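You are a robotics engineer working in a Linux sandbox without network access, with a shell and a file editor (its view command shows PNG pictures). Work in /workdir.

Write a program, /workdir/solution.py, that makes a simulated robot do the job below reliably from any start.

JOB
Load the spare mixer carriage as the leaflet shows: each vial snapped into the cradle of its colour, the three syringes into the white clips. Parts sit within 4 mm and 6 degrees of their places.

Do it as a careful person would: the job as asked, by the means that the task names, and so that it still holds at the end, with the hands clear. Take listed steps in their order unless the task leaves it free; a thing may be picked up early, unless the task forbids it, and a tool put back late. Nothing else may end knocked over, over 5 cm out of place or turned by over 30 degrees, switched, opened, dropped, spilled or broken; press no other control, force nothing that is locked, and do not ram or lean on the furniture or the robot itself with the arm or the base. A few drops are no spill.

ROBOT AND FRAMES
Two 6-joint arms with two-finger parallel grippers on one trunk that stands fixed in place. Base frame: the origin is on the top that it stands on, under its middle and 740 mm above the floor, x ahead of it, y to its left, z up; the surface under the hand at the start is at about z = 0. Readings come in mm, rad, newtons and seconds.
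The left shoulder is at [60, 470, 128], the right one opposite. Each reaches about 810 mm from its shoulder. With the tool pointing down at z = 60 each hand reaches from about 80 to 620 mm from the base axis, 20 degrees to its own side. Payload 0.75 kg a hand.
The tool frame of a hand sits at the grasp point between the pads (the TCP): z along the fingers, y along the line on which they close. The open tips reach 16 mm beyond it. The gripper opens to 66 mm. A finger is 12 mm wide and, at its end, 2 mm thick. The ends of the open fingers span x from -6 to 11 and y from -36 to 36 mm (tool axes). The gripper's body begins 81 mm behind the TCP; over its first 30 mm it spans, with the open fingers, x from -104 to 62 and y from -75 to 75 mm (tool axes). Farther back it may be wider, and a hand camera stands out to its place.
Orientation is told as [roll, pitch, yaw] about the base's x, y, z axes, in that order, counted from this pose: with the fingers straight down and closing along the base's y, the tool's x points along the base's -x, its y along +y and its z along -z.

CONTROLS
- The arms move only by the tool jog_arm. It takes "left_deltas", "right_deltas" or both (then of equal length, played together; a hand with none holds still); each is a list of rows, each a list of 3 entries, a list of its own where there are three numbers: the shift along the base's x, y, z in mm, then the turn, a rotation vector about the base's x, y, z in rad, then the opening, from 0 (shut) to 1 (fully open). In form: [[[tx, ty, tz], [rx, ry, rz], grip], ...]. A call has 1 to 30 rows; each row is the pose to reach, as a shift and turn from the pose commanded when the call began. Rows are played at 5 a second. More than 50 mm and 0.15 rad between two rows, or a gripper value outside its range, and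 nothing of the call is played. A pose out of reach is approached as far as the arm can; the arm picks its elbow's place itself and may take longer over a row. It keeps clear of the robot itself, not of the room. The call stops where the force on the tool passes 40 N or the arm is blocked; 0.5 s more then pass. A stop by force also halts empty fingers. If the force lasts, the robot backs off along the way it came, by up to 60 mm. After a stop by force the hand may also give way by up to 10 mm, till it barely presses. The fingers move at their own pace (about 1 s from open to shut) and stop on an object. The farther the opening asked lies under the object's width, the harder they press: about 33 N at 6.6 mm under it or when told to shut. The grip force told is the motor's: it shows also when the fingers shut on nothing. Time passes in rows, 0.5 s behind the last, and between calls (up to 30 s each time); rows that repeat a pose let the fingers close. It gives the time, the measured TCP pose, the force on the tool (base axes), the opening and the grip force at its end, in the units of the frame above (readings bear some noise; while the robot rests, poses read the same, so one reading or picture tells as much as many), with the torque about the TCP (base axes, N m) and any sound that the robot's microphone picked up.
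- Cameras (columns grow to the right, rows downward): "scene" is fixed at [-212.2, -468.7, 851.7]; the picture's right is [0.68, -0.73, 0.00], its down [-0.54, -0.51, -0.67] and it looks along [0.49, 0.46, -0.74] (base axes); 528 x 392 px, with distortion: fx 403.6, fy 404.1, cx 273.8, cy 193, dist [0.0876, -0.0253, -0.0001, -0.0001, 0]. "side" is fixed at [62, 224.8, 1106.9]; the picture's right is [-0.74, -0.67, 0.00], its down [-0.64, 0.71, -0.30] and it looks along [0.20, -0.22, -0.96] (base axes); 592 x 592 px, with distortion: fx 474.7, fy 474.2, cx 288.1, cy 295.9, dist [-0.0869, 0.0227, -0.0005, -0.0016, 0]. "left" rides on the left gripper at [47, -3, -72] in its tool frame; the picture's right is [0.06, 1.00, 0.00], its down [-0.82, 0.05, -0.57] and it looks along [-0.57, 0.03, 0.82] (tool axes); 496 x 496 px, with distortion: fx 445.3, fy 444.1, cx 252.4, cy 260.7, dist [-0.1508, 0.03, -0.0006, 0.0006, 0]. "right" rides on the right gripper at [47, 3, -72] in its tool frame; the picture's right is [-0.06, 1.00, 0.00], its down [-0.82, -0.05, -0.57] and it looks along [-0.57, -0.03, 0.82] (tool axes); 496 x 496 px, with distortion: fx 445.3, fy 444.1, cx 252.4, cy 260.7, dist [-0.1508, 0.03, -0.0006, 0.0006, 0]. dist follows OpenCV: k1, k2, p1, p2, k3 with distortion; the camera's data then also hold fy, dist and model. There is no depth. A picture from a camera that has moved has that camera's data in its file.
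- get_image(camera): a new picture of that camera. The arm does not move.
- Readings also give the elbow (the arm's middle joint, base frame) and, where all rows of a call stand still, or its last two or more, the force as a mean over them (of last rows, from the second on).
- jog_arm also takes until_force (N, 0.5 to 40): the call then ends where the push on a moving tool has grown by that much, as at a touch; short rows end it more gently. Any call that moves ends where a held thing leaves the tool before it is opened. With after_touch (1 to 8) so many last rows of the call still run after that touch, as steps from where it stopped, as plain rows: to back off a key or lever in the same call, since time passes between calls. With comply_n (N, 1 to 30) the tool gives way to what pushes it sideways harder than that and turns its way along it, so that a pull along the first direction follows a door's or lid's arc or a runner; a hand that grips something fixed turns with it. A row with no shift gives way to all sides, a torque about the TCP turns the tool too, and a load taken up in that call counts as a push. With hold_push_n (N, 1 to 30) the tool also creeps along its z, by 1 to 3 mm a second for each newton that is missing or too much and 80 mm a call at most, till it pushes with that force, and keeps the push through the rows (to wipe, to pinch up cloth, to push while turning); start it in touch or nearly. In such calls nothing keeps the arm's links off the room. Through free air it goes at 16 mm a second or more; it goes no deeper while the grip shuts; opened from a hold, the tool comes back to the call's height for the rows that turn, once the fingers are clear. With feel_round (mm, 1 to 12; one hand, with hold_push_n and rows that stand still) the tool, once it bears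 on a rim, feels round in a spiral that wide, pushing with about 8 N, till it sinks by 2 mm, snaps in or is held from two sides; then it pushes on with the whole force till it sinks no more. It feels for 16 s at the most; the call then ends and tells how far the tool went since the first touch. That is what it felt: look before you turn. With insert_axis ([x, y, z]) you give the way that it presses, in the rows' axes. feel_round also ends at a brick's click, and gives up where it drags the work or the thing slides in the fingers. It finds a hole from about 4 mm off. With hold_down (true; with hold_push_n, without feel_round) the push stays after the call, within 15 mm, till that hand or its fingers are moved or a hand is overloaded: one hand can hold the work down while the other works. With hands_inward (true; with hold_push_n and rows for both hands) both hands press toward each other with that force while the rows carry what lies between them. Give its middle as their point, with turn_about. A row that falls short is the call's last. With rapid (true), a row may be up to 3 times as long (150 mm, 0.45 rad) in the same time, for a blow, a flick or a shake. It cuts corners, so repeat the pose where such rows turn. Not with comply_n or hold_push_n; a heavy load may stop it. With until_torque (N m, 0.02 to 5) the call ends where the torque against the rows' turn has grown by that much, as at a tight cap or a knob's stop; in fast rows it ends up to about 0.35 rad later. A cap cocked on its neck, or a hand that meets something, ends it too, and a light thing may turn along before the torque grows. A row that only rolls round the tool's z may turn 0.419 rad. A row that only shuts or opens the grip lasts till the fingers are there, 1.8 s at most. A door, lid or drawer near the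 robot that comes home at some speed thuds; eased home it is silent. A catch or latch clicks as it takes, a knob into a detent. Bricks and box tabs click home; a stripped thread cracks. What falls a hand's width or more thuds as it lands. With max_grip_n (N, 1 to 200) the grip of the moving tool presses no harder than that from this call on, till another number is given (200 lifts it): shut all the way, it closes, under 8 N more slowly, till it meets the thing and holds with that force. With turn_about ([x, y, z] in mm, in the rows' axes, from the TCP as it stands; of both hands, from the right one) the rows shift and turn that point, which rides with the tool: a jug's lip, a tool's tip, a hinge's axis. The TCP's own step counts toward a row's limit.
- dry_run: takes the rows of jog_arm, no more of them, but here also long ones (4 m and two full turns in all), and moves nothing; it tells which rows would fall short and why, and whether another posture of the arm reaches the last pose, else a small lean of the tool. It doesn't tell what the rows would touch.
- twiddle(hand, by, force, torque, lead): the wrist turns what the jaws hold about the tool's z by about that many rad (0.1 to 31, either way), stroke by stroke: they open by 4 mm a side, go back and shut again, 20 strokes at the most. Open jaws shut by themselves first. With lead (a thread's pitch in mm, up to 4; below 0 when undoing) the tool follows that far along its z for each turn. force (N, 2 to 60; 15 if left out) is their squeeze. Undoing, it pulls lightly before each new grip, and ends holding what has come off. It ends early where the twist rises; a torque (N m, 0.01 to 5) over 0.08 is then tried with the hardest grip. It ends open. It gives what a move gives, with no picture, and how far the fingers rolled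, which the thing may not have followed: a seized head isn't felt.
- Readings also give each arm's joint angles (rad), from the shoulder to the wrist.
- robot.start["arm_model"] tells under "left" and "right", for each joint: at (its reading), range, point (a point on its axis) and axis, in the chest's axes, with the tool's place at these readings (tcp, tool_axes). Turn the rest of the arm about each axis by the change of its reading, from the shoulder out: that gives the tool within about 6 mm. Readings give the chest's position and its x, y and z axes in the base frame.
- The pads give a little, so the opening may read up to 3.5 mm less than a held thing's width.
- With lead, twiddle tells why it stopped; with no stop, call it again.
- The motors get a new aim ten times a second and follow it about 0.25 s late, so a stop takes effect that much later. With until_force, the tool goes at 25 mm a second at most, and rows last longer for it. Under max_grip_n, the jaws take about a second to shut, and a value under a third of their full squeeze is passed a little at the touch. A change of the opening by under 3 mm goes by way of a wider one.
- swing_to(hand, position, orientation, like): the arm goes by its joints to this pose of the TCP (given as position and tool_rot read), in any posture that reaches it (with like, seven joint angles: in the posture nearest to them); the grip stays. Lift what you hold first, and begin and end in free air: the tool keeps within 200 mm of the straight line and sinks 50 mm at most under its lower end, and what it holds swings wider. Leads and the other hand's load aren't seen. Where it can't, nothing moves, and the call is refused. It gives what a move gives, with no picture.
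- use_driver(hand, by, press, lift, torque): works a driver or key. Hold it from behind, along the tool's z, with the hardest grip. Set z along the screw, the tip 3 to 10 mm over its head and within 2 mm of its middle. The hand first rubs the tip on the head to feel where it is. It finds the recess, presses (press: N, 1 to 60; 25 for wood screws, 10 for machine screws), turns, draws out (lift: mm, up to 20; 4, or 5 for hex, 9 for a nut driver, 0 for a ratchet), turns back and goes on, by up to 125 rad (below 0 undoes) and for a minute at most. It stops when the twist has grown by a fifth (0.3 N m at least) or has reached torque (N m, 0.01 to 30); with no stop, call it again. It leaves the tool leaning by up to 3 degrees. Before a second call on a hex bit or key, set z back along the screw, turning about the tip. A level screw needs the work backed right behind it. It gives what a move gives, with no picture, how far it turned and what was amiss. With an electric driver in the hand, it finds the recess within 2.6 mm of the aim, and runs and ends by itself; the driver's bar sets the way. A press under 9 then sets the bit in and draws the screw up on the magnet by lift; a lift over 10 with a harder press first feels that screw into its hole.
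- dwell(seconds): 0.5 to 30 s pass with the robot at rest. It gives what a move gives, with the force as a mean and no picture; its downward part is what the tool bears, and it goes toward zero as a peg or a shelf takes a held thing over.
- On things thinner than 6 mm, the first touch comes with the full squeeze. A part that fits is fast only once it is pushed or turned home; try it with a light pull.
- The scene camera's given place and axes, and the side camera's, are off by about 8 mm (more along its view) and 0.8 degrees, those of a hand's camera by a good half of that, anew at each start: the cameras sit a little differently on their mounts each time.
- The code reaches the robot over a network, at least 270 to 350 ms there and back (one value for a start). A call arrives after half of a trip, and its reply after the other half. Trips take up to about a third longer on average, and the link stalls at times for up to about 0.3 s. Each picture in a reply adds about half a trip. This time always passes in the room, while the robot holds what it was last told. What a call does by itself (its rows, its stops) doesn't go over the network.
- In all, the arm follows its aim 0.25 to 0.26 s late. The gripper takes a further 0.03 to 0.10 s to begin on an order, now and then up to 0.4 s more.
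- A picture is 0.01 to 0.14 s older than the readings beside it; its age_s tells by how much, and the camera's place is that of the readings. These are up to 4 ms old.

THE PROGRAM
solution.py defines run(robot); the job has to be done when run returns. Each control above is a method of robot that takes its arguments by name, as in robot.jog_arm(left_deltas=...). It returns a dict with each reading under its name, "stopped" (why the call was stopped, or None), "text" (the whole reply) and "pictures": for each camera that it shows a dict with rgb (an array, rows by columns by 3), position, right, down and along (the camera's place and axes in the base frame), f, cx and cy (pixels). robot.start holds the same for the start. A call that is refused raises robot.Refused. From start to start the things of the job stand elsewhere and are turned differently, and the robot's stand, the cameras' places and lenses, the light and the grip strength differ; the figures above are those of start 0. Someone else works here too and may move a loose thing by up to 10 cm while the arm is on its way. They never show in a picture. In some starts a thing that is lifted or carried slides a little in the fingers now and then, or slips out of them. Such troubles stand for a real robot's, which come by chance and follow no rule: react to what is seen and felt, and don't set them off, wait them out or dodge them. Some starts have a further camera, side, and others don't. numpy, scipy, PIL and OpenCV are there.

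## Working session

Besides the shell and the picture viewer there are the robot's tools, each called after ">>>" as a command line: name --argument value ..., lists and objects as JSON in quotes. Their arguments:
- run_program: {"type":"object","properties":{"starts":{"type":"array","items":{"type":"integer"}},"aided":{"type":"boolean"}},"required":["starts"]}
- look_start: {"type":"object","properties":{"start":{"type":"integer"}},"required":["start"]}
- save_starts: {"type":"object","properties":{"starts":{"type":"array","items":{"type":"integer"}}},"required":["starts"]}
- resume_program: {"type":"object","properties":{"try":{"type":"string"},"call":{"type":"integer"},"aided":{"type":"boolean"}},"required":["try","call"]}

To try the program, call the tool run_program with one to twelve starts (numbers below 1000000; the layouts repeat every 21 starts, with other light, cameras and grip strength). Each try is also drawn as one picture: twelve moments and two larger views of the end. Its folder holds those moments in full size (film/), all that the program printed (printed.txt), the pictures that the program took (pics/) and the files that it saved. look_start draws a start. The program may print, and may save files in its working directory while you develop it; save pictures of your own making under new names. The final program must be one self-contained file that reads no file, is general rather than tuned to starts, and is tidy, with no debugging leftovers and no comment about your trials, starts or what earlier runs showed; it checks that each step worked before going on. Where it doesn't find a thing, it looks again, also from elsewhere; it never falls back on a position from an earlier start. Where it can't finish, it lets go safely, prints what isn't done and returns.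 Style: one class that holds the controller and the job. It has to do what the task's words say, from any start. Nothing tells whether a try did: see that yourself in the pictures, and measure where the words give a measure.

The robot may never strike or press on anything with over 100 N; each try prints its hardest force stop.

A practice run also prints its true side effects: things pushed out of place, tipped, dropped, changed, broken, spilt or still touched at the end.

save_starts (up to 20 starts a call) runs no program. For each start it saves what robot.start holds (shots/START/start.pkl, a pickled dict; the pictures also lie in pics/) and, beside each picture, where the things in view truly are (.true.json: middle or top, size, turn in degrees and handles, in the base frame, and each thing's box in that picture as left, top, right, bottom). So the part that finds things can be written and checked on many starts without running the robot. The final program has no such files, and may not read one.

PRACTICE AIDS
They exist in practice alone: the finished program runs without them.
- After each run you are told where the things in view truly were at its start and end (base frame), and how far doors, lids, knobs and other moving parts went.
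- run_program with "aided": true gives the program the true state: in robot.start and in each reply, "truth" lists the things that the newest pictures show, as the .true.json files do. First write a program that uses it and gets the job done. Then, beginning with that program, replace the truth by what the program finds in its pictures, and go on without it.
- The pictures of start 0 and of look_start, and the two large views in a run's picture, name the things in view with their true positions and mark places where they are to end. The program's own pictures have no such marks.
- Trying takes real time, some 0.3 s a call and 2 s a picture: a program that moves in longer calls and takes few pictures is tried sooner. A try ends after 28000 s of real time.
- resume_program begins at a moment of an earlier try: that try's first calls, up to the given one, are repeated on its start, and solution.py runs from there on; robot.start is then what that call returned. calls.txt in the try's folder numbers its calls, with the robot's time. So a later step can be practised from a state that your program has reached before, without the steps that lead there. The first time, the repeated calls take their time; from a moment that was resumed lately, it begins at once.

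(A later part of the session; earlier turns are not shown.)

>>> run_program --starts '[47,48,52,55,56,77]'

```text
start 47: the program ran to its end; ended at 746 s after 345 calls; force stops 0; side effects: none; picture: runs/028_start47/film.png
truly, at the start (base frame, mm): green-capped vial middle [245.0, 122.0, 55.0], turned -140.0 degrees; yellow-capped vial middle [151.0, 170.0, 55.0], turned 140.0 degrees; red-capped vial middle [551.0, 349.0, 55.0], turned 156.0 degrees; blue-capped vial middle [410.0, 252.0, 55.0], turned -113.0 degrees; diluent syringe middle [242.0, -280.0, 9.0], turned -94.0 degrees; diluent syringe middle [454.0, -288.0, 9.0], turned -95.0 degrees; diluent syringe middle [476.0, -444.0, 9.0], turned -112.0 degrees; yellow cradle right clip middle [366.0, 79.0, 82.0], turned to -0.0 degrees (shut 0.0, open 14.0); yellow cradle left clip middle [366.0, 133.0, 82.0], turned to -0.0 degrees (shut 0.0, open 14.0); red cradle left clip middle [366.0, 56.0, 82.0], turned to -0.0 degrees (shut 0.0, open 14.0); green cradle right clip middle [366.0, 156.0, 82.0], turned to -0.0 degrees (shut 0.0, open 14.0); carriage third clip right jaw middle [303.0, -224.0, 68.0], turned to -0.0 degrees (shut 0.0, open 14.0); carriage third clip left jaw middle [303.0, -204.0, 68.0], turned to -0.0 degrees (shut 0.0, open 14.0); red cradle right clip middle [366.0, 2.0, 82.0], turned to -0.0 degrees (shut 0.0, open 14.0); carriage second clip right jaw middle [303.0, -174.0, 68.0], turned to -0.0 degrees (shut 0.0, open 14.0); green cradle left clip middle [366.0, 210.0, 82.0], turned to -0.0 degrees (shut 0.0, open 14.0)
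truly, at the end (base frame, mm): green-capped vial middle [326.0, 183.0, 75.0], turned 90.0 degrees; yellow-capped vial middle [327.0, 106.0, 74.0], turned -90.0 degrees; red-capped vial middle [327.0, 29.0, 74.0], turned 90.0 degrees; blue-capped vial middle [327.0, -48.0, 75.0], turned -90.0 degrees; diluent syringe middle [335.0, -214.0, 71.0], turned -90.0 degrees; diluent syringe middle [335.0, -164.0, 71.0], turned -90.0 degrees; diluent syringe middle [335.0, -114.0, 71.0], turned -90.0 degrees; carriage third clip right jaw middle [303.0, -224.0, 68.0], turned to -0.0 degrees (shut 0.0, open 14.0); green cradle left clip middle [366.0, 210.0, 82.0], turned to -0.0 degrees (shut 0.0, open 14.0); carriage third clip left jaw middle [303.0, -204.0, 68.0], turned to -0.0 degrees (shut 0.0, open 14.0)
truly, parts that move: yellow cradle right clip turns from 0 (shut) to 14 (open) degrees: -0 at the start, -0 to 3.6 on the way, -0 at the end; yellow cradle left clip turns from 0 (shut) to 14 (open) degrees: -0 at the start, -0 to 6.1 on the way, -0 at the end; red cradle left clip turns from 0 (shut) to 14 (open) degrees: -0 at the start, -0 to 4.1 on the way, -0 at the end; green cradle right clip turns from 0 (shut) to 14 (open) degrees: -0 at the start, -0 to 4.8 on the way, -0 at the end; carriage third clip right jaw turns from 0 (shut) to 14 (open) degrees: -0 at the start, -0 to 0.8 on the way, -0 at the end; carriage third clip left jaw turns from 0 (shut) to 14 (open) degrees: -0 at the start, -0 to 1.8 on the way, -0 at the end; red cradle right clip turns from 0 (shut) to 14 (open) degrees: -0 at the start, -0 to 4 on the way, -0 at the end; carriage second clip right jaw turns from 0 (shut) to 14 (open) degrees: -0 at the start, -0 to 0.3 on the way, -0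 at the end
The carriage is loaded.

start 48: the program ran to its end; ended at 838 s after 358 calls; force stops 0; side effects: none; picture: runs/028_start48/film.png
truly, at the start (base frame, mm): green-capped vial middle [218.0, 425.0, 55.0], turned 81.0 degrees; yellow-capped vial middle [559.0, 328.0, 55.0], turned 94.0 degrees; red-capped vial middle [502.0, 459.0, 55.0], turned 172.0 degrees; blue-capped vial middle [252.0, 221.0, 55.0], turned -154.0 degrees; diluent syringe middle [315.0, -240.0, 9.0], turned -74.0 degrees; diluent syringe middle [504.0, -294.0, 9.0], turned -67.0 degrees; diluent syringe middle [271.0, -374.0, 9.0], turned -57.0 degrees; carriage third clip right jaw middle [353.0, -174.0, 68.0], turned to -0.0 degrees (shut 0.0, open 14.0); carriage third clip left jaw middle [353.0, -154.0, 68.0], turned to -0.0 degrees (shut 0.0, open 14.0); carriage second clip right jaw middle [353.0, -124.0, 68.0], turned to -0.0 degrees (shut 0.0, open 14.0); carriage second clip left jaw middle [353.0, -104.0, 68.0], turned to -0.0 degrees (shut 0.0, open 14.0)
truly, at the end (base frame, mm): green-capped vial middle [377.0, 233.0, 75.0], turned 90.0 degrees; yellow-capped vial middle [377.0, 156.0, 74.0], turned 90.0 degrees; red-capped vial middle [377.0, 79.0, 74.0], turned 90.0 degrees; blue-capped vial middle [377.0, 2.0, 74.0], turned 90.0 degrees; diluent syringe middle [385.0, -164.0, 71.0], turned -90.0 degrees; diluent syringe middle [385.0, -114.0, 71.0], turned -90.0 degrees; diluent syringe middle [385.0, -64.0, 71.0], turned -90.0 degrees; green cradle left clip middle [416.0, 260.0, 82.0], turned to -0.0 degrees (shut 0.0, open 14.0)
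truly, parts that move: carriage third clip right jaw turns from 0 (shut) to 14 (open) degrees: -0 at the start, -0 to -0 on the way, -0 at the end; carriage third clip left jaw turns from 0 (shut) to 14 (open) degrees: -0 at the start, -0 to 1.3 on the way, -0 at the end; carriage second clip right jaw turns from 0 (shut) to 14 (open) degrees: -0 at the start, -0 to 0.8 on the way, -0 at the end; carriage second clip left jaw turns from 0 (shut) to 14 (open) degrees: -0 at the start, -0 to 1 on the way, -0 at the end; green cradle left clip turns from 0 (shut) to 14 (open) degrees: -0 at the start, -0 to 5 on the way, -0 at the end; green cradle right clip turns from 0 (shut) to 14 (open) degrees: -0 at the start, -0 to 8.1 on the way, -0 at the end; yellow cradle left clip turns from 0 (shut) to 14 (open) degrees: -0 at the start, -0 to 5.4 on the way, -0 at the end; yellow cradle right clip turns from 0 (shut) to 14 (open) degrees: -0 at the start, -0 to 3.6 on the way, -0 at the end
The carriage is loaded.

start 52: the program ran to its end; ended at 744 s after 320 calls; force stops 0; side effects: none; picture: runs/028_start52/film.png
truly, at the start (base frame, mm): green-capped vial middle [292.0, 203.0, 55.0], turned 154.0 degrees; yellow-capped vial middle [281.0, 324.0, 55.0], turned -72.0 degrees; red-capped vial middle [627.0, 311.0, 55.0], turned -136.0 degrees; blue-capped vial middle [375.0, 221.0, 55.0], turned 29.0 degrees; diluent syringe middle [313.0, -337.0, 9.0], turned -101.0 degrees; diluent syringe middle [449.0, -407.0, 9.0], turned -82.0 degrees; diluent syringe middle [387.0, -503.0, 9.0], turned -92.0 degrees; carriage second clip right jaw middle [353.0, -224.0, 68.0], turned to -0.0 degrees (shut 0.0, open 14.0); green cradle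 right clip middle [416.0, 106.0, 82.0], turned to -0.0 degrees (shut 0.0, open 14.0); carriage second clip left jaw middle [353.0, -204.0, 68.0], turned to -0.0 degrees (shut 0.0, open 14.0); yellow cradle left clip middle [416.0, 83.0, 82.0], turned to -0.0 degrees (shut 0.0, open 14.0); carriage third clip left jaw middle [353.0, -254.0, 68.0], turned to -0.0 degrees (shut 0.0, open 14.0); carriage first clip right jaw middle [353.0, -174.0, 68.0], turned to -0.0 degrees (shut 0.0, open 14.0); carriage third clip right jaw middle [353.0, -274.0, 68.0], turned to -0.0 degrees (shut 0.0, open 14.0); green cradle left clip middle [416.0, 160.0, 82.0], turned to -0.0 degrees (shut 0.0, open 14.0); yellow cradle right clip middle [416.0, 29.0, 82.0], turned to -0.0 degrees (shut 0.0, open 14.0)
truly, at the end (base frame, mm): green-capped vial middle [376.0, 133.0, 75.0], turned -90.0 degrees; yellow-capped vial middle [377.0, 56.0, 75.0], turned 90.0 degrees; red-capped vial middle [376.0, -21.0, 75.0], turned -90.0 degrees; blue-capped vial middle [376.0, -98.0, 74.0], turned -90.0 degrees; diluent syringe middle [385.0, -264.0, 71.0], turned -90.0 degrees; diluent syringe middle [384.0, -214.0, 71.0], turned -90.0 degrees; diluent syringe middle [385.0, -164.0, 71.0], turned -90.0 degrees; carriage second clip right jaw middle [353.0, -224.0, 68.0], turned to -0.0 degrees (shut 0.0, open 14.0); carriage second clip left jaw middle [353.0, -204.0, 68.0], turned to -0.0 degrees (shut 0.0, open 14.0)
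truly, parts that move: carriage second clip right jaw turns from 0 (shut) to 14 (open) degrees: -0 at the start, -0 to 2.1 on the way, -0 at the end; green cradle right clip turns from 0 (shut) to 14 (open) degrees: -0 at the start, -0 to 4.9 on the way, -0 at the end; carriage second clip left jaw turns from 0 (shut) to 14 (open) degrees: -0 at the start, -0 to 0.4 on the way, -0 at the end; yellow cradle left clip turns from 0 (shut) to 14 (open) degrees: -0 at the start, -0 to 5.2 on the way, -0 at the end; carriage third clip left jaw turns from 0 (shut) to 14 (open) degrees: -0 at the start, -0 to 1.8 on the way, -0 at the end; carriage first clip right jaw turns from 0 (shut) to 14 (open) degrees: -0 at the start, -0 to 2.8 on the way, -0 at the end; carriage third clip right jaw turns from 0 (shut) to 14 (open) degrees: -0 at the start, -0 to 1.6 on the way, -0 at the end; green cradle left clip turns from 0 (shut) to 14 (open) degrees: -0 at the start, -0 to 5.7 on the way, -0 at the end
The carriage is loaded.

start 55: the program ran to its end; ended at 802 s after 354 calls; force stops 0; side effects: none; picture: runs/028_start55/film.png
truly, at the start (base frame, mm): green-capped vial middle [176.0, 328.0, 55.0], turned -61.0 degrees; yellow-capped vial middle [421.0, 356.0, 55.0], turned -92.0 degrees; red-capped vial middle [130.0, 86.0, 55.0], turned 39.0 degrees; blue-capped vial middle [280.0, 358.0, 55.0], turned 86.0 degrees; diluent syringe middle [221.0, -222.0, 9.0], turned -80.0 degrees; diluent syringe middle [392.0, -295.0, 9.0], turned -107.0 degrees; diluent syringe middle [155.0, -353.0, 9.0], turned -98.0 degrees; yellow cradle right clip middle [316.0, 129.0, 82.0], turned to -0.0 degrees (shut 0.0, open 14.0); red cradle left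 clip middle [316.0, 106.0, 82.0], turned to -0.0 degrees (shut 0.0, open 14.0); yellow cradle left clip middle [316.0, 183.0, 82.0], turned to -0.0 degrees (shut 0.0, open 14.0); red cradle right clip middle [316.0, 52.0, 82.0], turned to -0.0 degrees (shut 0.0, open 14.0); green cradle right clip middle [316.0, 206.0, 82.0], turned to -0.0 degrees (shut 0.0, open 14.0); blue cradle left clip middle [316.0, 29.0, 82.0], turned to -0.0 degrees (shut 0.0, open 14.0); carriage third clip right jaw middle [253.0, -174.0, 68.0], turned to -0.0 degrees (shut 0.0, open 14.0); green cradle left clip middle [316.0, 260.0, 82.0], turned to -0.0 degrees (shut 0.0, open 14.0); carriage third clip left jaw middle [253.0, -154.0, 68.0], turned to -0.0 degrees (shut 0.0, open 14.0)
truly, at the end (base frame, mm): green-capped vial middle [277.0, 233.0, 74.0], turned 90.0 degrees; yellow-capped vial middle [277.0, 156.0, 74.0], turned -90.0 degrees; red-capped vial middle [277.0, 79.0, 75.0], turned -90.0 degrees; blue-capped vial middle [277.0, 2.0, 74.0], turned 90.0 degrees; diluent syringe middle [286.0, -165.0, 71.0], turned -91.0 degrees; diluent syringe middle [285.0, -64.0, 71.0], turned -90.0 degrees; diluent syringe middle [286.0, -114.0, 71.0], turned -90.0 degrees; green cradle left clip middle [316.0, 260.0, 82.0], turned to -0.0 degrees (shut 0.0, open 14.0); green cradle right clip middle [316.0, 206.0, 82.0], turned to -0.0 degrees (shut 0.0, open 14.0)
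truly, parts that move: yellow cradle right clip turns from 0 (shut) to 14 (open) degrees: -0 at the start, -0 to 3.6 on the way, -0 at the end; red cradle left clip turns from 0 (shut) to 14 (open) degrees: -0 at the start, -0 to 5.7 on the way, -0 at the end; yellow cradle left clip turns from 0 (shut) to 14 (open) degrees: -0 at the start, -0 to 5.1 on the way, -0 at the end; red cradle right clip turns from 0 (shut) to 14 (open) degrees: -0 at the start, -0 to 5.4 on the way, -0 at the end; green cradle right clip turns from 0 (shut) to 14 (open) degrees: -0 at the start, -0 to 4.1 on the way, -0 at the end; blue cradle left clip turns from 0 (shut) to 14 (open) degrees: -0 at the start, -0 to 4.4 on the way, -0 at the end; carriage third clip right jaw turns from 0 (shut) to 14 (open) degrees: -0 at the start, -0 to 2.5 on the way, -0 at the end; green cradle left clip turns from 0 (shut) to 14 (open) degrees: -0 at the start, -0 to 3.8 on the way, -0 at the end
The carriage is loaded.

start 56: the program ran to its end; ended at 741 s after 334 calls; force stops 0; side effects: none; picture: runs/028_start56/film.png
truly, at the start (base frame, mm): green-capped vial middle [465.0, 486.0, 55.0], turned 62.0 degrees; yellow-capped vial middle [465.0, 41.0, 55.0], turned -69.0 degrees; red-capped vial middle [358.0, 337.0, 55.0], turned 169.0 degrees; blue-capped vial middle [526.0, 238.0, 55.0], turned 113.0 degrees; diluent syringe middle [480.0, -116.0, 9.0], turned -53.0 degrees; diluent syringe middle [315.0, -276.0, 9.0], turned -71.0 degrees; diluent syringe middle [487.0, -336.0, 9.0], turned -114.0 degrees; carriage first clip right jaw middle [353.0, -74.0, 68.0], turned to -0.0 degrees (shut 0.0, open 14.0); carriage first clip left jaw middle [353.0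, -54.0, 68.0], turned to -0.0 degrees (shut 0.0, open 14.0); green cradle left clip middle [416.0, 260.0, 82.0], turned to -0.0 degrees (shut 0.0, open 14.0); green cradle right clip middle [416.0, 206.0, 82.0], turned to -0.0 degrees (shut 0.0, open 14.0); carriage second clip left jaw middle [353.0, -104.0, 68.0], turned to -0.0 degrees (shut 0.0, open 14.0); blue cradle right clip middle [416.0, -25.0, 82.0], turned to -0.0 degrees (shut 0.0, open 14.0); yellow cradle left clip middle [416.0, 183.0, 82.0], turned to -0.0 degrees (shut 0.0, open 14.0); carriage second clip right jaw middle [353.0, -124.0, 68.0], turned to -0.0 degrees (shut 0.0, open 14.0); carriage third clip left jaw middle [353.0, -154.0, 68.0], turned to -0.0 degrees (shut 0.0, open 14.0)
truly, at the end (base frame, mm): green-capped vial middle [377.0, 233.0, 74.0], turned -90.0 degrees; yellow-capped vial middle [377.0, 156.0, 75.0], turned 90.0 degrees; red-capped vial middle [377.0, 79.0, 74.0], turned 90.0 degrees; blue-capped vial middle [376.0, 2.0, 75.0], turned 90.0 degrees; diluent syringe middle [385.0, -64.0, 71.0], turned -90.0 degrees; diluent syringe middle [384.0, -164.0, 71.0], turned -90.0 degrees; diluent syringe middle [384.0, -114.0, 71.0], turned -90.0 degrees; green cradle left clip middle [416.0, 260.0, 82.0], turned to -0.0 degrees (shut 0.0, open 14.0)
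truly, parts that move: carriage first clip right jaw turns from 0 (shut) to 14 (open) degrees: -0 at the start, -0 to 1.5 on the way, -0 at the end; carriage first clip left jaw turns from 0 (shut) to 14 (open) degrees: -0 at the start, -0 to 3.9 on the way, -0 at the end; green cradle left clip turns from 0 (shut) to 14 (open) degrees: -0 at the start, -0 to 4.8 on the way, -0 at the end; green cradle right clip turns from 0 (shut) to 14 (open) degrees: -0 at the start, -0 to 3.8 on the way, -0 at the end; carriage second clip left jaw turns from 0 (shut) to 14 (open) degrees: -0 at the start, -0 to -0 on the way, -0 at the end; blue cradle right clip turns from 0 (shut) to 14 (open) degrees: -0 at the start, -0 to 3.2 on the way, -0 at the end; yellow cradle left clip turns from 0 (shut) to 14 (open) degrees: -0 at the start, -0 to 7.8 on the way, -0 at the end; carriage second clip right jaw turns from 0 (shut) to 14 (open) degrees: -0 at the start, -0 to 1.5 on the way, -0 at the end
The carriage is loaded.

start 77: the program ran to its end; ended at 769 s after 349 calls; force stops 0; side effects: none; picture: runs/028_start77/film.png
truly, at the start (base frame, mm): green-capped vial middle [465.0, 486.0, 55.0], turned 62.0 degrees; yellow-capped vial middle [465.0, 41.0, 55.0], turned -69.0 degrees; red-capped vial middle [358.0, 337.0, 55.0], turned 169.0 degrees; blue-capped vial middle [526.0, 238.0, 55.0], turned 113.0 degrees; diluent syringe middle [480.0, -116.0, 9.0], turned -53.0 degrees; diluent syringe middle [315.0, -276.0, 9.0], turned -71.0 degrees; diluent syringe middle [487.0, -336.0, 9.0], turned -114.0 degrees; green cradle right clip middle [416.0, 206.0, 82.0], turned to -0.0 degrees (shut 0.0, open 14.0); yellow cradle left clip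 middle [416.0, 183.0, 82.0], turned to -0.0 degrees (shut 0.0, open 14.0); carriage first clip right jaw middle [353.0, -74.0, 68.0], turned to -0.0 degrees (shut 0.0, open 14.0); carriage first clip left jaw middle [353.0, -54.0, 68.0], turned to -0.0 degrees (shut 0.0, open 14.0); carriage second clip left jaw middle [353.0, -104.0, 68.0], turned to -0.0 degrees (shut 0.0, open 14.0); carriage second clip right jaw middle [353.0, -124.0, 68.0], turned to -0.0 degrees (shut 0.0, open 14.0); green cradle left clip middle [416.0, 260.0, 82.0], turned to -0.0 degrees (shut 0.0, open 14.0); yellow cradle right clip middle [416.0, 129.0, 82.0], turned to -0.0 degrees (shut 0.0, open 14.0); carriage third clip left jaw middle [353.0, -154.0, 68.0], turned to -0.0 degrees (shut 0.0, open 14.0)
truly, at the end (base frame, mm): green-capped vial middle [377.0, 233.0, 74.0], turned -90.0 degrees; yellow-capped vial middle [377.0, 156.0, 75.0], turned 90.0 degrees; red-capped vial middle [377.0, 79.0, 74.0], turned 90.0 degrees; blue-capped vial middle [376.0, 2.0, 75.0], turned 90.0 degrees; diluent syringe middle [385.0, -64.0, 71.0], turned -90.0 degrees; diluent syringe middle [386.0, -164.0, 71.0], turned -90.0 degrees; diluent syringe middle [385.0, -114.0, 71.0], turned -90.0 degrees; green cradle left clip middle [416.0, 260.0, 82.0], turned to -0.0 degrees (shut 0.0, open 14.0)
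truly, parts that move: green cradle right clip turns from 0 (shut) to 14 (open) degrees: -0 at the start, -0 to 4.6 on the way, -0 at the end; yellow cradle left clip turns from 0 (shut) to 14 (open) degrees: -0 at the start, -0 to 5.7 on the way, -0 at the end; carriage first clip right jaw turns from 0 (shut) to 14 (open) degrees: -0 at the start, -0 to -0 on the way, -0 at the end; carriage first clip left jaw turns from 0 (shut) to 14 (open) degrees: -0 at the start, -0 to -0 on the way, -0 at the end; carriage second clip left jaw turns from 0 (shut) to 14 (open) degrees: -0 at the start, -0 to 1 on the way, -0 at the end; carriage second clip right jaw turns from 0 (shut) to 14 (open) degrees: -0 at the start, -0 to 0.1 on the way, -0 at the end; green cradle left clip turns from 0 (shut) to 14 (open) degrees: -0 at the start, -0 to 4.7 on the way, -0 at the end; yellow cradle right clip turns from 0 (shut) to 14 (open) degrees: -0 at the start, -0 to 6.3 on the way, -0 at the end
The carriage is loaded.
```

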